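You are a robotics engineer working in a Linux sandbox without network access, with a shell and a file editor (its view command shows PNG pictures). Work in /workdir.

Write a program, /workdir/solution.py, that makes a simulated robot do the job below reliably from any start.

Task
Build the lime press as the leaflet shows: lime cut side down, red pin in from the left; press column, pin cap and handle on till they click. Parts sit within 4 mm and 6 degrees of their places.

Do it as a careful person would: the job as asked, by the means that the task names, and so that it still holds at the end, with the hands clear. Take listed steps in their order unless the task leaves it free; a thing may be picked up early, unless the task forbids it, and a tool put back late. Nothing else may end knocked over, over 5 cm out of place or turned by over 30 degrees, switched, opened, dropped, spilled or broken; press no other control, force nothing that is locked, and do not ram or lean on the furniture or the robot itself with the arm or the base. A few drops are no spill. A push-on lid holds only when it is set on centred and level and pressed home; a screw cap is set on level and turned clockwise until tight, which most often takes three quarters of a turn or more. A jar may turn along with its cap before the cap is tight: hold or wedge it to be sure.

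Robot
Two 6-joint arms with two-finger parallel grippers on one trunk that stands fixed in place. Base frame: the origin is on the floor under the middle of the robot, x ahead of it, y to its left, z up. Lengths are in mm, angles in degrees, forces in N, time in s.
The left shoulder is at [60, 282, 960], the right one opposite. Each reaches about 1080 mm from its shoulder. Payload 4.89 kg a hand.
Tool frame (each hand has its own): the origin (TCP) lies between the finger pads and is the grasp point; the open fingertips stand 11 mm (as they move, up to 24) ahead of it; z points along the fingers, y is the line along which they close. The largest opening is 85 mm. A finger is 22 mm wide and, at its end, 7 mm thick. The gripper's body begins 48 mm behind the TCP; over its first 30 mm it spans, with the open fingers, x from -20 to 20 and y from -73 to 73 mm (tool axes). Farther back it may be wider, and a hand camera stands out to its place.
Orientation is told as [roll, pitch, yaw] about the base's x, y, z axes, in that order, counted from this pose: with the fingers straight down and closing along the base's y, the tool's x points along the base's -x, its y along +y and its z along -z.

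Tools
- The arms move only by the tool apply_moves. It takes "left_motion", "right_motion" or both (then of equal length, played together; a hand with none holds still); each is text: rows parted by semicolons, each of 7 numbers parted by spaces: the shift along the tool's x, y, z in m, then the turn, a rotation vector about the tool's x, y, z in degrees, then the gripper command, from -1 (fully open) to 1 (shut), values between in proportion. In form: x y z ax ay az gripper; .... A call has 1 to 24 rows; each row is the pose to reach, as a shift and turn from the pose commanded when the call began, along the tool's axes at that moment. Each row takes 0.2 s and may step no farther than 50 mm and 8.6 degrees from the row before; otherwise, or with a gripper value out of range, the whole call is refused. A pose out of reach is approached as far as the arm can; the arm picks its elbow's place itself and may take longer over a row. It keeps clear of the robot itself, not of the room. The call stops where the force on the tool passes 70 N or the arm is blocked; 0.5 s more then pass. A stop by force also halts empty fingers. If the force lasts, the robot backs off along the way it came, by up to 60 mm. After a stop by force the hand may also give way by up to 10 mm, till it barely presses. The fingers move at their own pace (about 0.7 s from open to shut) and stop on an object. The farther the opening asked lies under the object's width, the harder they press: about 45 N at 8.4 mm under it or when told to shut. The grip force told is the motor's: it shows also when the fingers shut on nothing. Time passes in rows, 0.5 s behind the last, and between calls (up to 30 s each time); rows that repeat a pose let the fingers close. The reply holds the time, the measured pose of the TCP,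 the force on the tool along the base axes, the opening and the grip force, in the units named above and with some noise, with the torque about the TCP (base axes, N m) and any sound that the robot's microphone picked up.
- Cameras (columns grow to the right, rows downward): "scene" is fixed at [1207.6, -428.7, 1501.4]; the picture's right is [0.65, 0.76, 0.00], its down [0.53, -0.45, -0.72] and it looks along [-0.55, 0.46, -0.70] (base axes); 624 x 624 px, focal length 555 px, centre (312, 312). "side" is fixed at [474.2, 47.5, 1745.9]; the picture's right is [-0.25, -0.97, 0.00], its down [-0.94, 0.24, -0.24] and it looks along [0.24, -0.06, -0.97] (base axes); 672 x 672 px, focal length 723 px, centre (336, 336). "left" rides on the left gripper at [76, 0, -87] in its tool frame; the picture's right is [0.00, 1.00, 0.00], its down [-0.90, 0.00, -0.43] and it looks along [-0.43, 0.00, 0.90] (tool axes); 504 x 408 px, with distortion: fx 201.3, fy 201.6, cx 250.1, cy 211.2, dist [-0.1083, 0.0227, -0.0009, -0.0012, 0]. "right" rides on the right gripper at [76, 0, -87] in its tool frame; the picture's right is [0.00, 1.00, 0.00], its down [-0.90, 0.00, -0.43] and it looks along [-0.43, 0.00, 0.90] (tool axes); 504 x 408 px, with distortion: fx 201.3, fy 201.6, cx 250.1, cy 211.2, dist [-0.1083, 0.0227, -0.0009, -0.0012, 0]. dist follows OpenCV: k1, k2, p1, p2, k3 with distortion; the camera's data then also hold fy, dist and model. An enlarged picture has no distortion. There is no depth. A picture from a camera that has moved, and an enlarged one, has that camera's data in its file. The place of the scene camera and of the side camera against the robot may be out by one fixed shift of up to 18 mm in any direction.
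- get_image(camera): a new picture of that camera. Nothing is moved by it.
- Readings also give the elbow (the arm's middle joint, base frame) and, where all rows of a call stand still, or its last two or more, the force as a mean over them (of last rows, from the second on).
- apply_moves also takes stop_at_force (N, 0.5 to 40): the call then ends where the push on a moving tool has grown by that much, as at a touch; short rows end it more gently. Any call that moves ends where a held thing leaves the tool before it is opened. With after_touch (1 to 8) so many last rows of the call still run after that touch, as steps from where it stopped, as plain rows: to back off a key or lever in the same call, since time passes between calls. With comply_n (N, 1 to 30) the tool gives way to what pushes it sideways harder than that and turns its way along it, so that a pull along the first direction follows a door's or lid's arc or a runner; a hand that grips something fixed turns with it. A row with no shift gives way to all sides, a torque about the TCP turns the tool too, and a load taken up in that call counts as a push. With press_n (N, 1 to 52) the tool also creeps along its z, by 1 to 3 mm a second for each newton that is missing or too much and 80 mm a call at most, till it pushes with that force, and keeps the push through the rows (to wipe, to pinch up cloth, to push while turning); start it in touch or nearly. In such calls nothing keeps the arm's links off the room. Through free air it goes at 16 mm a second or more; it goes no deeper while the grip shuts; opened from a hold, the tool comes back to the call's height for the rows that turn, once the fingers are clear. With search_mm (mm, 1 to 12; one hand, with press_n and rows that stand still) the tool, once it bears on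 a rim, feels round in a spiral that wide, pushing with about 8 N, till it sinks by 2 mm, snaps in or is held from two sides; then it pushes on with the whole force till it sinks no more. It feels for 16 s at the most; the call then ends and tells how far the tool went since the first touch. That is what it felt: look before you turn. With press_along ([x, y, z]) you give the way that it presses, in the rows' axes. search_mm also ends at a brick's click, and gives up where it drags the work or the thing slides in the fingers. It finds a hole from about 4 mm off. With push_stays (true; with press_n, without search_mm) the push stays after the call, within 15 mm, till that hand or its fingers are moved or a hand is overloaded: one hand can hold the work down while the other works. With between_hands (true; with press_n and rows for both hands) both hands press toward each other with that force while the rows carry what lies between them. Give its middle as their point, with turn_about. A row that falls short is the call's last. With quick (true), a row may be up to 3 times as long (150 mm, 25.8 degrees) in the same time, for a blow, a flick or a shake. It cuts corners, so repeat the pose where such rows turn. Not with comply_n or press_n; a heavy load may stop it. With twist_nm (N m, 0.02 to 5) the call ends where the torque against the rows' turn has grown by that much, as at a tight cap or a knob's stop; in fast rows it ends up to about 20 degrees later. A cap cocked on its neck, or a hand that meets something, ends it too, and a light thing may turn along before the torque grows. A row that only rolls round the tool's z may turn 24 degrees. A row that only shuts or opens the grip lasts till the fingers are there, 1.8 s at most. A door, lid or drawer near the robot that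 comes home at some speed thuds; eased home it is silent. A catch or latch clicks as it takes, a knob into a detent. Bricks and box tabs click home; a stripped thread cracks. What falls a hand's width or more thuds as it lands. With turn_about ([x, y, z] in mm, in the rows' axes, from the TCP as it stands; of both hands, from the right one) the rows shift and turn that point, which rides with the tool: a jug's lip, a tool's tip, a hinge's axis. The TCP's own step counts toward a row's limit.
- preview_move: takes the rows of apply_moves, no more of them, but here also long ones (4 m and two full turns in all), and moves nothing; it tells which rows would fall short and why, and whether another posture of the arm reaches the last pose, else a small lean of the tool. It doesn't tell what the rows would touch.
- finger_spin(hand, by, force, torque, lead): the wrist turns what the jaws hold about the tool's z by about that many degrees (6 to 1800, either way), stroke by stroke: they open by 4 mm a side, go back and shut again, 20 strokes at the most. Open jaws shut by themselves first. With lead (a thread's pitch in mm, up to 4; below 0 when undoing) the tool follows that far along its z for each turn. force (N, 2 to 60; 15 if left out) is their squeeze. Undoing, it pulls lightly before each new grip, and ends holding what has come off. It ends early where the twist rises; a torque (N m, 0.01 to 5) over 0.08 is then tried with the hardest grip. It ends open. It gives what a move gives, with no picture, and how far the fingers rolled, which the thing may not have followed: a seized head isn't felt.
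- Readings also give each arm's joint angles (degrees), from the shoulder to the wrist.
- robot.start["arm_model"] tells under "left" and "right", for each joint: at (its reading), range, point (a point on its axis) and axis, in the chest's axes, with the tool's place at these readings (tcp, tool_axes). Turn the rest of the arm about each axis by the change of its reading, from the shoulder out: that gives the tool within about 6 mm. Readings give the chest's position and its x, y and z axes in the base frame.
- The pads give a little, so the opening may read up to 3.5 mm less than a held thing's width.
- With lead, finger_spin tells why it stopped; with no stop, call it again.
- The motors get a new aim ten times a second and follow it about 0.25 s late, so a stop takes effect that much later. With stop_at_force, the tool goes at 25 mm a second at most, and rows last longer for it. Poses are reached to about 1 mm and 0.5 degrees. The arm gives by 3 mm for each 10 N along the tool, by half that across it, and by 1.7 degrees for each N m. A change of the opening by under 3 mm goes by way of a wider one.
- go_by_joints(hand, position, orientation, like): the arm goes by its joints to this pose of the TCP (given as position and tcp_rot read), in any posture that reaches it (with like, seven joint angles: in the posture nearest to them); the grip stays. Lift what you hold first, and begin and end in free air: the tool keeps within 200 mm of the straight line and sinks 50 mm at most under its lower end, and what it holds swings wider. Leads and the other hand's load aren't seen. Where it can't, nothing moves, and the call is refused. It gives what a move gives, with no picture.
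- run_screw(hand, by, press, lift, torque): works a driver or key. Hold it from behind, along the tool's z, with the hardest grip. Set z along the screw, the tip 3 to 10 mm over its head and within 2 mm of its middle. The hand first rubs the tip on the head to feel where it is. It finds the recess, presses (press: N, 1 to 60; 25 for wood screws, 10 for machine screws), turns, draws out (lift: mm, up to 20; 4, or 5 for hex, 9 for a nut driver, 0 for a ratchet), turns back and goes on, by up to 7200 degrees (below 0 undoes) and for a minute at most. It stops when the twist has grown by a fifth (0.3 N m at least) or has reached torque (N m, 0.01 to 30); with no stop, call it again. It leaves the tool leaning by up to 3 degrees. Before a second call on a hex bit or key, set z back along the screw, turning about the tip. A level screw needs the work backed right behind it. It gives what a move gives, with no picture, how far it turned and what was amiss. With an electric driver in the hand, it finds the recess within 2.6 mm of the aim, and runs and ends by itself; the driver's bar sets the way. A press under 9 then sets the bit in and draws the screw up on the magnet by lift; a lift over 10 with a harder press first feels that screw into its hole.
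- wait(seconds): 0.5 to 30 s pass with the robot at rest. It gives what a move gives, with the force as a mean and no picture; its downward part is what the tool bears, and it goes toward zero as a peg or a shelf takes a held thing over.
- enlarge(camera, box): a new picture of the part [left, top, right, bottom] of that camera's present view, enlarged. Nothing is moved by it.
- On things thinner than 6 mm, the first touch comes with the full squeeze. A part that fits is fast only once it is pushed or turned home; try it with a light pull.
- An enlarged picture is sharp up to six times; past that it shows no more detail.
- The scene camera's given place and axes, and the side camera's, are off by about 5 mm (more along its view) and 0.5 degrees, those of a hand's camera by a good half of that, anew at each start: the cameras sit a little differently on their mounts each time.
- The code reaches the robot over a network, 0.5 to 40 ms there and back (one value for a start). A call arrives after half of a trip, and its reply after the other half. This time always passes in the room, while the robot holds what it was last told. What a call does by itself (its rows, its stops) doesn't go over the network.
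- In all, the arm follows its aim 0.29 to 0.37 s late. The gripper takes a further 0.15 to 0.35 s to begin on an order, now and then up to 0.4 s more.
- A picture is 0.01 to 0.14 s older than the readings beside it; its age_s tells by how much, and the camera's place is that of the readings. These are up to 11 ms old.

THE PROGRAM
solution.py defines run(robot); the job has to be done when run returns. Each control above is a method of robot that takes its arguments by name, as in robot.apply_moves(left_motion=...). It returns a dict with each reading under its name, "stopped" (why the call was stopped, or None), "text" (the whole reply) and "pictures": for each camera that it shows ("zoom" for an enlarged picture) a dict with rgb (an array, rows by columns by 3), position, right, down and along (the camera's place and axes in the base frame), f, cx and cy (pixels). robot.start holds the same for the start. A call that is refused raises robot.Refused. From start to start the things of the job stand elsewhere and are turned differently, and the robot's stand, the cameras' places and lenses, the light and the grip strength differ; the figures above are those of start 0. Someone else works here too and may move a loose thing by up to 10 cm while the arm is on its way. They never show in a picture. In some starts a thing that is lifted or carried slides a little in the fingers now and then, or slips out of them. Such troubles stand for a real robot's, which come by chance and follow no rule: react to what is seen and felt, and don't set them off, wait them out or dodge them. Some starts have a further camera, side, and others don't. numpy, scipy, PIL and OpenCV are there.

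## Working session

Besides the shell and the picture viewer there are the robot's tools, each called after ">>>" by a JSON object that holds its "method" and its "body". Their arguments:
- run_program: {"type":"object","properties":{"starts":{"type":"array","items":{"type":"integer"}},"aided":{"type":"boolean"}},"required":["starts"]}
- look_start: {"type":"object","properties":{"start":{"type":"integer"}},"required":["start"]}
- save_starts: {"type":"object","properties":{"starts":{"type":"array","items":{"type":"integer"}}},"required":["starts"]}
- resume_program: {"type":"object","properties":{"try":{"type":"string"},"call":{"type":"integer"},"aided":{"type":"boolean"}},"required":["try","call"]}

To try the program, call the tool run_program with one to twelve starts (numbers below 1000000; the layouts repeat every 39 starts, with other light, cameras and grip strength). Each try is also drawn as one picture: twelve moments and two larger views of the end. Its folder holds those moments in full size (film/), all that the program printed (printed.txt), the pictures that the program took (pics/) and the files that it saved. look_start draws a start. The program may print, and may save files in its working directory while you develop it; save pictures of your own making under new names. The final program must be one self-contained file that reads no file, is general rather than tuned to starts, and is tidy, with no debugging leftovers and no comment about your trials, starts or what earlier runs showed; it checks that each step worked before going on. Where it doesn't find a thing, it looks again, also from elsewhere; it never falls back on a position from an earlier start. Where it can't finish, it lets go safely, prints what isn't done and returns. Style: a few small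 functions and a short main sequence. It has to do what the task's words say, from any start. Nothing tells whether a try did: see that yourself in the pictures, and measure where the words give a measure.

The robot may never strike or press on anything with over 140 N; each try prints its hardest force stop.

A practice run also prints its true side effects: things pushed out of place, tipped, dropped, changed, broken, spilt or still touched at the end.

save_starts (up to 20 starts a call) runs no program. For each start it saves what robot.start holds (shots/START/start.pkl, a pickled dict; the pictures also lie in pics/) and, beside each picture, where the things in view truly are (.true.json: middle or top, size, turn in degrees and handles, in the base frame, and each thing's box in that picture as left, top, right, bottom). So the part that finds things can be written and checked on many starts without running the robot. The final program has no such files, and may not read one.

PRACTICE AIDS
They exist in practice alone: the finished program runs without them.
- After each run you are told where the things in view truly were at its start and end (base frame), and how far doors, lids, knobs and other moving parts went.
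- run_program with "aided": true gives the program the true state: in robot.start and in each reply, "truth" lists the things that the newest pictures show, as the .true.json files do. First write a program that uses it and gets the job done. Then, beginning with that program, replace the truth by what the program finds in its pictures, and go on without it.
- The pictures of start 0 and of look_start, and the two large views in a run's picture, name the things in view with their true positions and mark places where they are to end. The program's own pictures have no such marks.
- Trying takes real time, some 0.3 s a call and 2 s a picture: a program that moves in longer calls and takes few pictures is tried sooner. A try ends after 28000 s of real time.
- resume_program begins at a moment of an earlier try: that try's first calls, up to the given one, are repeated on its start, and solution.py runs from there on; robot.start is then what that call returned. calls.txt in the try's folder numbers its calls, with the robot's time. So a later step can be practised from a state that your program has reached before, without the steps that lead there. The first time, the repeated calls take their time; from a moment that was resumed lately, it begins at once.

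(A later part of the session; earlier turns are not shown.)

```bash
cd /workdir && ls && wc -l src/*.py && cat src/a_geom.py src/b_shape.py
```

```text
ba38.pkl
dev.py
e1.py
e2.py
e3.py
e4.py
e5.py
e6.py
e6a.py
e7.py
e8.py
m1.py
m2.py
m3.py
m4.py
m5.py
m6.py
mk.py
mk.sh
mont.py
mounts0.pkl
old
pics
runs
s38.pkl
shots
solution.py
src
start0
t1.py
t2.py
t3.py
t4.py
t5.py
t6.py
t7.py
tr.py
v
x_exp.py
x_lib.py
   58 src/a_geom.py
   95 src/b_shape.py
  181 src/c_fit.py
   37 src/d_parts.py
  138 src/e_arm.py
  101 src/f_find.py
  610 total
import itertools
from typing import NamedTuple

import cv2
import numpy as np
from scipy.spatial.transform import Rotation

X, Y, Z = np.eye(3)
inv = np.linalg.inv
norm = np.linalg.norm


class Trouble(Exception):
    """A step did not work."""


# ---------------------------------------------------------------- poses (4 x 4, mm)

def unit(v):
    return np.asarray(v, float) / norm(v)


def frame(axes=np.eye(3), origin=(0, 0, 0)):
    pose = np.eye(4)
    pose[:3, :3], pose[:3, 3] = axes, origin
    return pose


def shift(*v):
    return frame(origin=np.ravel(v))


def turn(axis, degrees):
    return frame(Rotation.from_rotvec(np.multiply(axis, degrees), degrees=True).as_matrix())


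def nudge(step):
    """The pose for three shifts (mm) and a rotation vector (degrees)."""
    return shift(step[:3]) @ turn(step[3:], 1)


def difference(a, b):
    """The step, in a's axes, for which a @ nudge(step) is b."""
    rel = inv(a) @ b
    return np.r_[rel[:3, 3], Rotation.from_matrix(rel[:3, :3]).as_rotvec(degrees=True)]


def apply(pose, points):
    return np.asarray(points) @ pose[:3, :3].T + pose[:3, 3]


def angle(a, b):
    return np.degrees(np.arctan2(norm(np.cross(a, b)), np.dot(a, b)))


def heading(v):
    return np.degrees(np.arctan2(v[1], v[0]))


# ---------------------------------------------------------------- shapes

def circle(sides=36):
    a = np.linspace(0, 2 * np.pi, sides, endpoint=False)
    return np.c_[np.cos(a), np.sin(a)]


SQUARE = np.array([(1., -1), (1, 1), (-1, 1), (-1, -1)])
ALONG_X, ALONG_Y = turn(Y, 90), turn(X, -90)


def rounded(half_x, half_y, radius):
    arcs = [np.radians(np.linspace(-90, 0, 7) + 90 * i) for i in range(4)]
    return np.vstack([corner * (half_x - radius, half_y - radius) + radius * np.c_[np.cos(a), np.sin(a)]
                      for corner, a in zip(SQUARE, arcs)])


def loft(outline, profile, place=np.eye(4)):
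    """A surface as a grid of points: the outline at each (scale, height) of the profile."""
    return np.array([apply(place, np.c_[outline * s, np.full(len(outline), h)]) for s, h in profile])


def prism(outline, low, high, place=np.eye(4)):
    return loft(np.array(outline, float), [(0, low), (1, low), (1, high), (0, high)], place)


def box(x, y, z):
    return prism(SQUARE * (np.ptp(x) / 2, np.ptp(y) / 2), *z, shift(np.mean(x), np.mean(y), 0))


def lathe(profile, place=np.eye(4)):
    return loft(circle(), profile, place)


def dome(radius, height, start=0):
    return [(radius * np.cos(a), height * np.sin(a)) for a in np.radians(np.arange(start, 91, 10))]


def scatter(triangle, spacing):
    a, b, c = triangle
    u, v = (g.reshape(-1, 1) for g in np.meshgrid(*[np.arange(0, 1, spacing / norm(p - a)) for p in (b, c)]))
    return (a + u * (b - a) + v * (c - a))[(u + v).ravel() <= 1]


class Shape:
    """Triangles, points along their edges with the normals of the faces to both sides, and a cloud of points."""

    def __init__(self, *grids, spacing=2.0):
        self.grids, triangles, edges = grids, [], []
        for g in grids:
            beside = np.roll(g, -1, 1)
            normal = np.cross(beside[1:] - g[:-1], g[1:] - beside[:-1])
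            normal /= norm(normal, axis=2, keepdims=True) + 1e-9
            triangles += [np.stack([g[:-1], beside[:-1], g[1:]], 2), np.stack([beside[:-1], beside[1:], g[1:]], 2)]
            rims = np.concatenate([-normal[:1], normal, -normal[-1:]])
            edges += [np.stack([g, beside, rims[:-1], rims[1:]], 2),
                      np.stack([g[:-1], g[1:], np.roll(normal, 1, 1), normal], 2)]
        triangles = np.concatenate([t.reshape(-1, 3, 3) for t in triangles])
        area = norm(np.cross(triangles[:, 1] - triangles[:, 0], triangles[:, 2] - triangles[:, 0]), axis=1)
        self.triangles = triangles[area > 1e-4]
        start, end, left, right = np.concatenate([e.reshape(-1, 4, 3) for e in edges]).transpose(1, 0, 2)
        length = norm(end - start, axis=1)
        count = np.where((length > 1e-3) & ((left * right).sum(1) < 0.99999), np.ceil(length / spacing), 0).astype(int)
        edge = np.repeat(np.arange(len(count)), count)
        along = np.concatenate([(np.arange(n) + 0.5) / n for n in count if n])
        self.points = start[edge] + along[:, None] * (end - start)[edge]
        self.tangents = (end - start)[edge] / length[edge, None]
        self.left, self.right = left[edge], right[edge]
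        self.sharp = (self.left * self.right).sum(1) < 0.8
        large = self.triangles[area[area > 1e-4] > (3 * spacing) ** 2]
        cloud = np.vstack([self.points] + [scatter(t, 1.5 * spacing) for t in large])
        self.cloud = cloud[np.unique(cloud // (1.5 * spacing), axis=0, return_index=True)[1]]

    def edges(self, eye, screens, most):
        """At most so many points, with tangents, on the creases and outlines that are visible from the eye."""
        rays = eye - self.points
        a, b = (rays * self.left).sum(1) > 0, (rays * self.right).sum(1) > 0
        drawn = np.flatnonzero((a != b) | (self.sharp & a))
        drawn = drawn[::len(drawn) // most + 1]
        drawn = drawn[~hidden(self.points[drawn], eye, np.concatenate([self.triangles, screens]))]
        return self.points[drawn], self.tangents[drawn]


def hidden(points, eye, triangles):
    """Which points lie behind one of the triangles, as seen from the eye."""
    corners, rays = (triangles - eye).astype(np.float32), (points - eye).astype(np.float32)
    u, v = corners[:, [1, 2, 0]], corners[:, [2, 0, 1]]
    sides = u[..., [1, 2, 0]] * v[..., [2, 0, 1]] - u[..., [2, 0, 1]] * v[..., [1, 2, 0]]
    volume = (corners[:, 0] * sides[:, 0]).sum(1)
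    sides = sides[abs(volume) > 1e-3] / volume[abs(volume) > 1e-3, None, None]
    a, b, c = (rays @ sides[:, i].T for i in range(3))
    nearness = np.where((a >= 0) & (b >= 0) & (c >= 0), a + b + c, 0).max(1, initial=0)
    return nearness > 1 + 0.8 / norm(rays, axis=1)
```

```bash
cd /workdir && cat src/c_fit.py src/d_parts.py
```

```text
# ---------------------------------------------------------------- pictures and edge fitting

class View:
    """An undistorted picture; its camera's given pose is corrected by mounts[camera]."""

    def __init__(self, camera, picture, mounts, screens=np.zeros((0, 3, 3))):
        self.camera, self.mounts, self.screens, self.rgb = camera, mounts, screens, picture["rgb"]
        axes = Rotation.from_matrix(np.c_[picture["right"], picture["down"], picture["along"]])
        self.given = frame(axes.as_matrix(), picture["position"])
        self.f, self.centre = picture["f"], np.array([picture["cx"], picture["cy"]]) - 0.5
        self.fields, self.edges, self.corrected = {}, {}, {}
        self.tone, self.level = (cv2.GaussianBlur(self.rgb.astype(np.float32), (0, 0), blur) for blur in (1, 4))

    @property
    def pose(self):
        mount = tuple(self.mounts[self.camera])
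        if mount not in self.corrected:
            self.corrected[mount] = self.given @ nudge(mount)
        return self.corrected[mount]

    def project(self, points):
        local = apply(inv(self.pose), points)
        return self.f * local[..., :2] / np.maximum(local[..., 2:], 1) + self.centre

    def covers(self, pixels, margin=2):
        return ((pixels >= margin) & (pixels < np.array(self.rgb.shape[1::-1]) - 1 - margin)).all(-1)

    def outline(self, shape, pose, most=1200):
        """The shape's visible edge points (own frame), their pixels and the edges' normals in the picture."""
        back, key = inv(pose), (shape, most)
        if key not in self.edges or (abs(back @ self.edges[key][0] - np.eye(4)) > (0.03, 0.03, 0.03, 2)).any():
            self.edges[key] = pose, shape.edges(apply(back, self.pose[:3, 3]), apply(back, self.screens), most)
        points, tangents = self.edges[key][1]
        pixels = self.project(apply(pose, points))
        along = self.project(apply(pose, points + tangents)) - pixels
        length = norm(along, axis=1)
        keep = self.covers(pixels) & (length > 0.25 * self.scale(pose))
        return points[keep], pixels[keep], (along[:, ::-1] * (1, -1))[keep] / length[keep, None]

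    def scale(self, pose):
        """Pixels per mm at that place."""
        return self.f / max(apply(inv(self.pose), pose[:3, 3])[2], 50)

    def edge_field(self, blur):
        """Thin edges as vectors of twice their direction, smeared over so many pixels."""
        if blur not in self.fields:
            dx, dy = (cv2.Sobel(self.tone, -1, *d) / (4 * self.level + 100) for d in ((1, 0), (0, 1)))
            double = np.dstack([(dx * dx - dy * dy).sum(2), (2 * dx * dy).sum(2)])
            power = norm(double, axis=2)
            half = np.arctan2(double[..., 1], double[..., 0]) / 2
            grid, across = np.dstack(np.indices(power.shape)[::-1]), np.dstack([np.cos(half), np.sin(half)])
            crest = (power >= sample(power, grid + across)) & (power >= sample(power, grid - across))
            thin = double * (crest / (power + EDGE_CONTRAST ** 2))[..., None]
            self.fields[blur] = cv2.GaussianBlur(thin, (0, 0), blur) * blur * 2.5
        return self.fields[blur]

    def coloured(self, colour):
        """Where the picture shows that colour, judged against the wood of the table."""
        if colour not in self.fields:
            logs = np.log(self.tone + 4)
            chroma = logs[..., 1:] - logs[..., :1] - WOOD
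            wood = chroma[norm(chroma, axis=2) < 0.17]
            chroma -= np.median(wood, 0) if len(wood) > 5000 else 0
            self.fields[colour] = COLOURS[colour](chroma[..., 0], chroma[..., 1]).astype(np.float32)
        return self.fields[colour]

    def nearest_edges(self, pixels, normals, reach):
        """How far along each normal the likeliest edge lies (px), and how sure that edge is (0 to 1)."""
        steps = np.arange(-np.ceil(reach) - 2, np.ceil(reach) + 3)
        line = pixels[:, None] + steps[:, None] * normals[:, None]
        aside = 1.5 * (normals[:, ::-1] * (1, -1))[:, None]
        tone = sum(sample(self.tone, line + k * aside) for k in (-1, 0, 1)) / 3
        slope = norm((tone[:, 2:] - tone[:, :-2]) / (sample(self.level, pixels[:, None]) + 25), axis=2)
        before, here, after = slope[:, :-2], slope[:, 1:-1], slope[:, 2:]
        sure = np.where((here > before) & (here >= after), here ** 2 / (here ** 2 + EDGE_CONTRAST ** 2), 0)
        where = steps[2:-2] + 0.5 * (before - after) / np.minimum(before - 2 * here + after, -1e-6)
        best = np.arange(len(pixels)), (sure * np.exp(-(steps[2:-2] / reach) ** 2)).argmax(1)
        return np.where(sure[best] > 0, where[best], 0), sure[best]


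def sample(image, pixels):
    grid = pixels.astype(np.float32)
    return cv2.remap(image, grid[..., 0], grid[..., 1], cv2.INTER_LINEAR, borderMode=cv2.BORDER_REPLICATE)


def motion_terms(levers, pulls):
    """How a measure with these gradients changes as its points shift (per mm) and turn (per degree)."""
    return np.c_[pulls, np.radians(np.cross(levers, pulls))]


def edge_equations(view, shape, pose, reach):
    """Per edge point: its miss (mm), its weight, and the miss's slopes by the pose and by the camera's mount."""
    points, pixels, normals = view.outline(shape, pose)
    if not len(points):
        return np.zeros(0), np.zeros(0), np.zeros((0, 6)), np.zeros((0, 6))
    scale, to_camera = view.scale(pose), inv(view.pose) @ pose
    reach = max(reach * scale, 2.0)
    miss, sure = view.nearest_edges(pixels, normals, reach)
    local = apply(to_camera, points)
    pulls = np.c_[normals, -(normals * local[:, :2]).sum(1) / local[:, 2]] * view.f / local[:, 2:] / scale
    weight = sure / (1 + (miss / (0.4 * reach)) ** 2)
    return miss / scale, weight, motion_terms(points, pulls @ to_camera[:3, :3]), -motion_terms(local, pulls)


def fit_together(shapes, guesses, spreads, views, reaches, cameras=()):
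    """The poses that lay the shapes' edges on those in their views; the cameras' mounts are adjusted too.

    A spread tells how far (mm, degrees, own axes) the guess may be off.
    """
    poses, mounts = list(guesses), views[0][0].mounts
    prior = 1 / np.maximum(np.concatenate([*spreads, *[MOUNT_SPREAD] * len(cameras)]), 1e-3) ** 2
    for reach in reaches:
        off = np.concatenate([-difference(*pair) for pair in zip(poses, guesses)] + [mounts[c] for c in cameras])
        lhs, rhs = np.diag(prior), -prior * off
        for i, shape in enumerate(shapes):
            for view in views[i]:
                miss, weight, by_pose, by_mount = edge_equations(view, shape, poses[i], reach)
                slopes = np.hstack([by_pose * (i == k) for k in range(len(shapes))]
                                   + [by_mount * (view.camera == c) for c in cameras])
                weighted = slopes.T * weight / EDGE_NOISE ** 2
                lhs, rhs = lhs + weighted @ slopes, rhs + weighted @ miss
        steps = np.linalg.solve(lhs, rhs).reshape(-1, 6)
        poses = [pose @ nudge(step) for pose, step in zip(poses, steps)]
        for camera, step in zip(cameras, steps[len(shapes):]):
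            mounts[camera] += step
    return poses


def fit(shape, guess, views, spread, reaches=(4, 3, 2, 1.5, 1, 0.7, 0.7)):
    return fit_together([shape], [guess], [spread], [views], reaches)[0]


def edge_scores(shape, pose, views, shifts, grain):
    """For each shift (n x 3, base frame) of the pose, roughly how well the views show the shape's edges there."""
    total, count = np.zeros(len(shifts)), 20
    for view in views:
        points, _, normals = view.outline(shape, pose, 200)
        if len(points):
            points, (nx, ny) = apply(pose, points), normals.T
            field = view.edge_field(max(1, round(0.7 * grain * view.scale(pose))))
            found = sample(field, view.project(points + shifts[:, None]))
            total += np.minimum(found[..., 0] * (nx * nx - ny * ny) + found[..., 1] * 2 * nx * ny, 1).sum(1)
            count += len(points)
    return total / count


def search(shape, guesses, views, shifts, grain, spread):
    """The best fit near any of the guessed poses under any of the shifts, which lie grain mm apart."""
    scores = np.array([edge_scores(shape, guess, views, shifts, grain) for guess in guesses])
    likeliest = np.argsort(-scores.max(1))[:3]
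    fits = [fit(shape, shift(shifts[scores[i].argmax()]) @ guesses[i], views, spread) for i in likeliest]
    return max(fits, key=lambda pose: agreement(shape, pose, views))


def lattice(u, v, reach, grain):
    """Shifts that cover a disc in the plane of u and v."""
    steps = np.arange(-(reach // grain), reach // grain + 1) * grain
    return np.array([a * u + b * v for a in steps for b in steps if np.hypot(a, b) <= reach])


def agreement(shape, pose, views, reach=1.0):
    """The share of the shape's visible edges that the views show where the pose puts them."""
    weights = np.concatenate([edge_equations(view, shape, pose, reach)[1] for view in views])
    return weights.sum() / max(len(weights), 20)


MOUNT_SPREAD = np.array([2.5, 2.5, 5.0, 0.3, 0.3, 0.3])
EDGE_NOISE = 0.6
EDGE_CONTRAST = 0.12

WOOD = np.array([-0.3, -0.74])
COLOURS = {  # by the logarithms of green over red and of blue over red, less the wood's
    "wood": lambda g, b: (abs(g) < 0.08) & (abs(b) < 0.2),
    "beige": lambda g, b: (abs(g - 0.145) < 0.075) & (abs(b - 0.31) < 0.14),
    "grey": lambda g, b: (abs(g - 0.27) < 0.14) & (b > 0.47),
    "green": lambda g, b: g > 0.42,
    "yellow": lambda g, b: (abs(g) < 0.25) & (b < -0.55),
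    "red": lambda g, b: 0.4 * b - g > 0.28,
    "brown": lambda g, b: abs(0.4 * b - g - 0.2) < 0.12,
}

# ---------------------------------------------------------------- the parts
# Each part's axes are those of the built press: x from the handle to the column, y to the left, z up.

CHEEK = [(-14.9, -118), (-14.9, -139.6), (-9.9, -144.6), (9.9, -144.6), (14.9, -139.6), (14.9, -118)]
BAR = [(-99.4, 6.3), (-99.4, -6.7), (-7.3, -6.7), (-9.6, 2.8), (-20.7, 2.8), (-20.7, 6.3)]
TRAY = [loft(rounded(130, 100, 12), [(1, 0), (1, 15)]), loft(rounded(124, 94, 7), [(1, 15), (1, 5), (0, 5)])]
SHAPES = {
    "leaflet": Shape(prism([(-96, 0), (0, -265), (96, 0)], -210, 210, ALONG_Y), spacing=8),
    "left tray": Shape(*TRAY, lathe([(29.8, 5), (29.8, 27.5), (26.5, 27.5), (26.5, 5)], shift(68, 42, 0)),
                       loft(SQUARE, [(19, 5), (19, 17), (16, 17), (16, 5)], shift(68, -42, 0)), spacing=4),
    "right tray": Shape(*TRAY, spacing=4),
    "base": Shape(prism(rounded(84.6, 54.6, 13.7), 0.3, 16.3),
                  loft(SQUARE, [(15.65, 16.3), (15.65, 14)], shift(54.8, 0, 0)),
                  lathe([(26, 16.3), (26, 14)], shift(-20, 0, 0)), spacing=3),
    "column": Shape(box((-14.9, 14.9), (-14.9, 14.9), (0.2, 118)), box((-18.7, 18.7), (-18.7, 18.7), (69.6, 74.9)),
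                    prism(CHEEK, 6.5, 14.9, ALONG_Y), prism(CHEEK, -14.9, -6.5, ALONG_Y),
                    box((9.7, 14.9), (-6.5, 6.5), (118, 128.4)), box((-14.9, -9.7), (-6.5, 6.5), (118, 128.4)),
                    lathe([(4.4, -14.9), (4.4, 14.9)], shift(0, 0, 133) @ ALONG_Y)),
    "beaker": Shape(lathe([(0, 0.3), (24.8, 0.3), (24.4, 51.7), (22.3, 51.7), (22.3, 2.7), (0, 2.7)])),
    "bracket": Shape(loft(SQUARE, [(15.45, 0), (19.3, 0), (19.3, 33.3), (15.45, 33.3), (15.45, 0)]),
                     lathe([(26.2, 0), (31.8, 0), (31.8, 11.1), (26.2, 11.1), (26.2, 0)], shift(-75, 0, 0)),
                     box((-45, -19.3), (-8.7, 8.7), (0, 11.6))),
    "funnel": Shape(lathe([(0, 0), (6, 0), (25.6, 11.7), (25.6, 21.7), (29.45, 21.7), (29.45, 31.6), (26.65, 31.6),
                           (26.65, 24.2), (22, 24.2), (22, 11.5), (3, 1)])),
    "strainer": Shape(lathe([(0, 0.2), (25.4, 0.2), (25.4, 15.9), (22.85, 15.9), (21.85, 14.9), (21.85, 10.4),
                             (0, 10.4)])),
    "lime": Shape(lathe([(0, 0)] + dome(21.1, 24.4))),
    "lever": Shape(lathe([(4.3, -5.8), (10, -5.8), (10, 5.8), (4.3, 5.8), (4.3, -5.8)], ALONG_Y),
                   prism(BAR, -5.8, 5.8, ALONG_Y), lathe(dome(21, 5.1, -90), shift(-75.4, 0, -12.6)),
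                   lathe([(0, -123.3), (3.5, -123.3), (5, -121.8), (5, -99.4)], ALONG_X)),
    "pin": Shape(lathe([(0, -41.5), (2.2, -41.5), (4, -39.7), (4, 0), (10.9, 0), (10.9, 13.1), (0, 13.1)], ALONG_Y)),
    "cap": Shape(lathe([(0, -15.9), (9.9, -15.9), (10.9, -14.9), (10.9, 0), (5.3, 0), (4, -2), (4, -9), (0, -9)],
                       ALONG_Y)),
    "handle": Shape(lathe([(0, -69), (9.9, -69), (11.85, -67.1), (11.85, -1.9), (9.9, 0), (6.4, 0), (5, -2), (5, -20),
                           (0, -20)], ALONG_X)),
}
```

```bash
cd /workdir && cat src/e_arm.py src/f_find.py t7.py mk.py dev.py
```

```text
# ---------------------------------------------------------------- arms and hands

SIDES = {"left": 1, "right": -1}
DOWN = turn(Y, 180)
CAMERA = frame(np.c_[Y, (-0.9026, 0, -0.4304), (-0.4304, 0, 0.9026)], (76, 0, -87))
LONGEST_STRETCH = 806


def shoulder(side):
    return np.array([60, 420 * SIDES[side], 960])


def wrist_axes(side, position, z):
    """The wrist's middle, the way that the arm's first joints point, and the axis that the wrist bends round."""
    middle = position - 242 * z
    x, y, _ = middle - shoulder(side)
    swing = np.arctan2(y, x) + SIDES[side] * np.arcsin(134.3 / max(np.hypot(x, y), 135))
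    across = np.array([-np.sin(swing), np.cos(swing), 0])
    return middle, across, unit(np.cross(z, across))


def posture(side, pose):
    """How far the arm is stretched (mm), and how far its wrist is bent and rolled (degrees)."""
    x, z = pose[:3, 0], pose[:3, 2]
    middle, across, axis = wrist_axes(side, pose[:3, 3], z)
    stretch = norm(np.cross(middle - 100 * axis - shoulder(side), across))
    return stretch, 90 - angle(z, across), np.degrees(np.arctan2(np.cross(axis, x) @ z, -axis @ x))


def reachable(side, pose, spare=0):
    stretch, bend, roll = posture(side, pose)
    return 280 < stretch < LONGEST_STRETCH - spare and abs(bend) < 72 and abs(roll) < 170 - spare / 2


def between(side, a, b, step=48):
    """Poses from a to b, a row's length apart; the wrist rolls the way that its stops allow."""
    rolls = posture(side, a)[2], posture(side, b)[2]

    def at(share):
        position, z = a[:3, 3] + share * (b - a)[:3, 3], unit(a[:3, 2] + share * (b - a)[:3, 2])
        x = -apply(turn(z, -np.interp(share, (0, 1), rolls)), wrist_axes(side, position, z)[2])
        return frame(np.c_[x, np.cross(z, x), z], position)

    change = difference(a, b)
    count = int(max(norm(change[:3]) / step, norm(change[3:]) / 8.4)) + 1
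    while True:
        poses = [at(share) for share in np.linspace(0, 1, count + 1)]
        widest = max(norm(difference(p, q)[3:]) for p, q in zip(poses, poses[1:]))
        if widest < 8.45:
            return poses[1:]
        count = int(count * widest / 8.4) + 1


def fingertip(gap):
    """How far the fingertips stand ahead of the TCP."""
    return np.sqrt(57.15 ** 2 - (gap / 2 - 4.9) ** 2) - 32.5


def hand_boxes(gap):
    """The gripper as boxes (low and high corner) in the tool frame; the first two are the fingertips."""
    g, tip = gap / 2, fingertip(gap)
    finger = [((-11, g, tip - 20), (11, g + 7.5, tip)), ((-11, g, tip - 38), (11, g + 16, tip - 20)),
              ((-19, g + 6, -55), (19, g + 30, tip - 38))]
    pairs = [np.sort(np.multiply(b, (1, s, 1)), 0) for b in finger for s in (1, -1)]
    return np.array(pairs + [((-20, -max(g + 30, 63), -85), (20, max(g + 30, 63), -48)),
                             ((-42, -45, -290), (42, 45, -78)), ((-64, -30, -120), (-30, 30, -78)),
                             ((30, -25, -125), (100, 25, -72))])


class Hand:
    def __init__(self, robot, side, readings):
        self.robot, self.side, self.readings = robot, side, readings
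        self.asked_gap = 85

    def read(self, name):
        return np.array(self.readings[f"{self.side}_{name}"])

    @property
    def pose(self):
        axes = Rotation.from_euler("xyz", self.read("tcp_rot"), degrees=True).as_matrix()
        return frame(axes, self.read("position")) @ DOWN

    @property
    def gap(self):
        return float(self.read("finger_gap"))

    def rows(self, start, poses):
        steps = [difference(start, pose) / (1000, 1000, 1000, 1, 1, 1) for pose in poses]
        grip = np.clip(1 - self.asked_gap / 42.5, -1, 1)
        return ";".join(" ".join(f"{v:.5f}" for v in (*step, grip)) for step in steps)

    def play(self, poses, **options):
        """Send the poses as rows; tells why the robot stopped, if it did."""
        start = self.pose
        for i in range(0, len(poses), 24):
            reply = self.robot.apply_moves(**{self.side + "_motion": self.rows(start, poses[i:i + 24])}, **options)
            self.readings.update(reply)
            if reply["stopped"]:
                return reply["stopped"]
            start = poses[i:i + 24][-1]

    def move(self, *goals, step=48, gap=None):
        """Go through the poses in free air."""
        self.asked_gap = self.asked_gap if gap is None else gap
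        poses = [p for a, b in zip((self.pose, *goals), goals) for p in between(self.side, a, b, step)]
        stopped = self.play(poses + poses[-1:])
        if not stopped and norm(difference(self.pose, goals[-1])[:3]) > 3:
            stopped = self.play(between(self.side, self.pose, goals[-1], step) + poses[-1:])
        if stopped or norm(difference(self.pose, goals[-1])[:3]) > 8:
            raise Trouble(f"the {self.side} hand did not arrive ({stopped or 'out of reach'})")

    def settle(self, goal):
        """Go to the pose as exactly as the arm can."""
        for _ in range(4):
            self.move(goal, step=15)
            if (abs(difference(self.pose, goal)) < 0.3).all():
                break

    def feel(self, goal, force, step=3):
        """Go slowly toward the pose; tells whether something was touched on the way."""
        return bool(self.play(between(self.side, self.pose, goal, step), stop_at_force=force))

    def set_gap(self, gap):
        self.asked_gap = gap
        self.play([self.pose] * 2)

    def picture(self, points):
        """An enlarged picture of what lies round the points."""
        local = apply(inv(self.pose @ CAMERA), points)
        flat = local[:, :2] / np.maximum(local[:, 2:], 0.55 * norm(local, axis=1, keepdims=True))
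        r2 = (flat ** 2).sum(1, keepdims=True)
        pixels = flat * (1 - 0.108 * r2 + 0.023 * r2 ** 2) * 201 + (250, 211)
        half = np.array([252, 204]) * np.clip(((np.ptp(pixels, axis=0) + 16) / (504, 408)).max(), 1 / 6, 1)
        middle = np.clip((pixels.min(0) + pixels.max(0)) / 2, half, (504, 408) - half)
        frame_box = np.round([middle - half, middle + half]).astype(int).ravel().tolist()
        return self.robot.enlarge(camera=self.side, box=frame_box)["pictures"]["zoom"]


# ---------------------------------------------------------------- finding things

class Looks(NamedTuple):
    colour: str
    heart: tuple  # a point in the midst of that colour
    radius: float  # how far round the heart the colour goes
    headings: range  # in which it may stand, as far as they look different
    spread: tuple  # how far a first guess may be off, in the thing's axes


ANY, ROUND, FLAT = range(0, 360, 10), range(1), (8, 8, 2, 0, 0, 8)
LOOKS = {
    "base": Looks("green", (0, 0, 14), 110, ANY, (8, 8, 10, 0, 0, 8)),
    "leaflet": Looks("grey", (-90, 0, 12), 230, range(-40, 41, 5), FLAT),
    "left tray": Looks("beige", (-20, -15, 5), 200, range(0, 360, 6), FLAT),
    "right tray": Looks("beige", (0, 0, 5), 200, range(-90, 90, 6), FLAT),
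    "bracket": Looks("green", (-32, 0, 9), 90, ANY, FLAT),
    "lever": Looks("green", (-70, 0, -3), 85, ANY, (8, 8, 2, 0, 2, 8)),
    "lime": Looks("green", (0, 0, 12), 30, ROUND, (8, 8, 2, 0, 0, 0)),
    "funnel": Looks("yellow", (0, 0, 20), 40, ROUND, (8, 8, 4, 10, 10, 0)),
    "pin": Looks("red", (0, 7, 0), 13, ANY, FLAT),
    "handle": Looks("brown", (-35, 0, 0), 40, ANY, FLAT),
    "beaker": Looks("grey", (0, 0, 30), 50, ROUND, (8, 8, 2, 0, 0, 0)),
    "strainer": Looks("grey", (0, 0, 10), 30, ROUND, (8, 8, 2, 0, 0, 0)),
    "column": Looks("grey", (0, 0, 138), 20, range(0, 180, 10), FLAT),
    "cap": Looks("grey", (0, -8, 0), 20, range(0, 360, 15), FLAT),
}


def resting(name):
    """The poses in which the thing may rest, with its heart over the origin."""
    looks, points = LOOKS[name], SHAPES[name].points
    poses = [turn(Z, a) for a in looks.headings]
    if name == "funnel":
        poses += [turn(Z, a) @ turn(Y, 30) for a in range(0, 360, 30)]
    return [shift(*-apply(pose, looks.heart)[:2], -apply(pose, points)[:, 2].min()) @ pose for pose in poses]


def colour_map(views, colour, grid, known):
    """For each point of the grid, the share of the views that show the colour there, known things aside."""
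    total, count = 0, 0.3
    for view in views:
        mask = view.coloured(colour).copy()
        claimed = [apply(pose, SHAPES[name].points) for name, pose in known.items()
                   if LOOKS[name].colour == colour or name == "leaflet"]
        for points in [*claimed, *view.screens[:HAND_TRIANGLES]]:
            cv2.fillConvexPoly(mask, cv2.convexHull(view.project(points).clip(-5000, 5000).astype(np.int32)), 0)
        pixels = view.project(grid)
        total, count = total + sample(mask, pixels) * view.covers(pixels), count + view.covers(pixels)
    return total / count


def stencil(marks):
    """Weights that add up a map under the marks and take off some of what lies round them."""
    cells = np.round(marks[:, :2] / GRAIN).astype(int)
    half = abs(cells).max() + 4
    under = np.zeros((2 * half + 1,) * 2, np.float32)
    under[tuple((cells + half).T)] = 1
    under = cv2.morphologyEx(under, cv2.MORPH_CLOSE, np.ones((4, 4)))
    around = cv2.dilate(under, np.ones((9, 9))) - cv2.dilate(under, np.ones((3, 3)))
    return under / under.sum() - 0.7 * around / around.sum()


def candidates(name, views, area, floor, known):
    """The likeliest places of the thing by its colour, each as a score and a few poses."""
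    looks, cloud, poses = LOOKS[name], SHAPES[name].cloud, resting(name)
    marks = cloud[(abs(cloud - looks.heart) < (looks.radius, looks.radius, 25)).all(1)]
    axes = [np.arange(low - looks.radius, high + looks.radius, GRAIN) for low, high in area]
    spots = np.stack(np.meshgrid(*axes, [floor], indexing="ij"), -1)[:, :, 0]
    shown = colour_map(views, looks.colour, spots + Z * apply(poses[0], looks.heart)[2], known).astype(np.float32)
    scores = np.array([cv2.filter2D(shown, -1, stencil(apply(pose, marks))) for pose in poses])
    within = ((spots[..., :2] > np.min(area, 1)) & (spots[..., :2] < np.max(area, 1))).all(2)
    spots, scores = spots[within], scores[:, within]
    enough = max(0.07, scores.max() * (0.8 if looks.radius > 60 else 0.4))
    for _ in range(4):
        near = norm(spots - spots[scores.max(0).argmax()], axis=1) < max(25, 0.5 * looks.radius)
        best = scores[:, near].max(1)
        if best.max() > enough:
            likely = np.flatnonzero(best > 0.8 * best.max())
            yield best.max(), [shift(spots[near][scores[i, near].argmax()]) @ poses[i] for i in likely]
        scores[:, near] = 0


def find(name, views, area, floors, known):
    """Where in the area (ranges of x and y), at about one of these heights, the views show the thing, or None."""
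    shape, looks, found = SHAPES[name], LOOKS[name], []
    places = sorted((c for floor in floors for c in candidates(name, views, area, floor, known)), key=lambda c: -c[0])
    for colour, guesses in places[:4]:
        heart = apply(guesses[0], looks.heart)
        near = sorted((v for v in views if v.covers(v.project(heart), 10)), key=lambda v: norm(v.pose[:3, 3] - heart))
        if near and colour > 1.5 * max((score for score, _ in found), default=0) ** 2:
            pose = search(shape, guesses, near[:4], lattice(X, Y, 12, 3), 3, looks.spread)
            found.append((agreement(shape, pose, near[:4], 2) * colour ** 0.5, pose))
    score, pose = max(found, key=lambda pair: pair[0], default=(0, None))
    DEBUG.append([(round(float(f[0]),2),round(float(c[0]),2)) for f,c in zip(found,places)])
    return pose if score > 0.1 else None
DEBUG=[]
GRAIN = 4
HAND_TRIANGLES = 96
import time,sys
t0=time.time()
from dev import *
print('load',time.time()-t0)
def test(path,drawit=False):
    log,T=survey(path); P=from_truth(T); M={'left':np.zeros(6),'right':np.zeros(6)}
    HS=Shape(*[box(*c.T) for c in hand_boxes(85)[:6]],spacing=50).triangles; V=[View(s,p,M,apply(q,HS)) for s,t,p,q in log[:8]]; K={}; out=path[-8:]+'\n'
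    for n in LOOKS:
        t0=time.time()
        if n=='base': area,fl=((400,1100),(-300,300)),range(680,821,20)
        else:
            z=K['base'][2,3]; b=K['base'][:3,3]; fl=[z]
            if n=='leaflet': area=((b[0]+80,b[0]+450),(-300,300))
            elif 'tray' in n: s=1 if n[0]=='l' else -1; area=((b[0]-200,b[0]+200),sorted((b[1]+s*100,b[1]+s*350)))
            else:
                m=(K['left tray']+K['right tray'])[:3,3]/2; area=((m[0]-190,m[0]+260),(m[1]-500,m[1]+500)); fl=[z+2.5]
        p=find(n,V,area,fl,K)
        if p is None: out+=f' {n}: NONE {DEBUG[-1]}'; continue
        K[n]=p
        if n=='lever':
            ns=[k for k in('base','bracket','lever','left tray','right tray') if k in K]
            K.update(zip(ns,fit_together([SHAPES[k] for k in ns],[K[k] for k in ns],[(4,4,4,0,0,2)]*len(ns),[V]*len(ns),(6,4,3,2,2),SIDES)))
            if drawit: print(M)
        if n in P:
            d=apply(p,LOOKS[n].heart)-apply(P[n],LOOKS[n].heart); a=(heading(p[:3,0])-heading(P[n][:3,0])); per={'column':180,'right tray':180,'cap':180,'handle':180}.get(n,360); a=(a+per/2)%per-per/2
            if LOOKS[n].headings==ROUND: a=0
            if n=='funnel': d=apply(p,(0,0,16))-apply(P[n],(0,0,16)); a=angle(p[:3,2],Z)-T[NAMES[n]]['tilt']
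            bad=norm(d)>12 or abs(a)>7
            if bad or drawit: out+=f' {n}{"!!" if bad else ""}: {d.round()} {a:.0f} {DEBUG[-1]} {time.time()-t0:.1f}s\n'
            else: out+=f' {n[:3]} {max(DEBUG[-1])[0]:.2f}'
    if drawit:
        for i,v in enumerate(V): draw(v,[(SHAPES[n],p) for n,p in K.items()],k=1).save(f'v/tmp{i}.png')
    return out
if len(sys.argv)>1: print(test([p for p in SURVEYS if p.endswith('t'+sys.argv[1])][0],True))
else:
    from multiprocessing import Pool
    for o in Pool(2).imap(test,SURVEYS): print(o)
import sys,glob,base64
src=''.join(open(f).read() for f in sorted(glob.glob('src/[a-e]_*.py')))+open('x_exp.py').read()
if len(sys.argv)>2: src+='STATE=pickle.loads(base64.b64decode(%r))\n'%base64.b64encode(open(sys.argv[2],'rb').read())
open('solution.py','w').write(src+open(sys.argv[1]).read())
import glob, json, pickle, os
from PIL import Image
def load_src(names=None):
    G=globals()
    for f in sorted(glob.glob('/workdir/src/*.py')):
        if names is None or os.path.basename(f)[0] in names: exec(compile(open(f).read(),f,'exec'),G)
load_src()
np.set_printoptions(precision=2,suppress=True,linewidth=160)
def pic(path):
    p=json.load(open(path[:-4]+'.json')); p['rgb']=np.array(Image.open(path).convert('RGB')); return p
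def draw(view,items,k=2,crop=None):
    im=cv2.resize(view.rgb,None,fx=k,fy=k,interpolation=cv2.INTER_CUBIC)
    allp=[]
    for shape,pose in items:
        _,px,_=view.outline(shape,pose); allp.append(px)
        for u in (px+.5)*k-.5: cv2.circle(im,(int(round(u[0]*8)),int(round(u[1]*8))),8,(255,0,255),-1,cv2.LINE_AA,3)
    im=Image.fromarray(im)
    if crop is not None and len(np.vstack(allp)):
        a=np.vstack(allp)*k; im=im.crop((*(a.min(0)-crop).astype(int),*(a.max(0)+crop).astype(int)))
    return im
from mont import mont
def show(p): return np.r_[p[:3,3],Rotation.from_matrix(p[:3,:3]).as_euler('xyz',degrees=True)]
def ortho(view,origin,u,v,ur,vr,k=8,grid=5):
    us=np.arange(ur[0],ur[1],1/k); vs=np.arange(vr[1],vr[0],-1/k)
    P=np.asarray(origin)+us[None,:,None]*np.asarray(u)+vs[:,None,None]*np.asarray(v)
    im=sample(view.rgb,view.project(P)).copy(); ov=im.copy()
    for a in range(int(np.ceil(ur[0]/grid))*grid,int(ur[1]),grid):
        x=int(round((a-ur[0])*k)); cv2.line(ov,(x,0),(x,len(vs)),(0,255,255),1)
        if a%(2*grid)==0: cv2.putText(im,str(a),(x+1,10),0,.36,(255,0,0),1);cv2.putText(ov,str(a),(x+1,10),0,.36,(255,0,0),1)
    for a in range(int(np.ceil(vr[0]/grid))*grid,int(vr[1]),grid):
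        y=int(round((vr[1]-a)*k)); cv2.line(ov,(0,y),(len(us),y),(0,255,255),1)
        if a%(2*grid)==0: cv2.putText(im,str(a),(0,y-2),0,.36,(255,0,0),1);cv2.putText(ov,str(a),(0,y-2),0,.36,(255,0,0),1)
    return Image.fromarray(cv2.addWeighted(im,.7,ov,.3,0))
def survey(path):
    log,T=pickle.load(open(path+'/survey.pkl','rb'))
    return [(side,tag,{**p,'rgb':cv2.imdecode(p['rgb'],1)},pose) for side,tag,p,pose in log],T
NAMES={'base':'press base','column':'press column','beaker':'juice beaker','bracket':'ring bracket','funnel':'press funnel','strainer':'press strainer','lime':'key lime half','lever':'press lever','pin':'pivot pin','cap':'pin cap','handle':'lever handle','left tray':'left press parts tray','right tray':'right press parts tray','leaflet':'lime press leaflet'}
def from_truth(T):
    P={}
    for n,k in NAMES.items():
        if k not in T: continue
        t=T[k]; c=np.array(t['centre'],float); foot=t['foot_top_z'][0]; R=turn(Z,t['yaw']+90)
        if n in('pin','cap','handle','lever'):
            if n in('pin','cap'): R=turn(Z,t['yaw']-90)
            P[n]=shift(c)@R@shift({'pin':(0,14,0),'cap':(0,8,0),'handle':(35,0,0),'lever':(57,0,4.5)}[n])
        elif n=='funnel': P[n]=shift(c[0],c[1],c[2]-16)
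        else: P[n]=shift(c[0],c[1],745 if foot>743 else 740)@R@shift(43.5*(n=='bracket'),0,0)
    return P
SURVEYS=sorted(glob.glob('/workdir/runs/02[67]_start*'))
```

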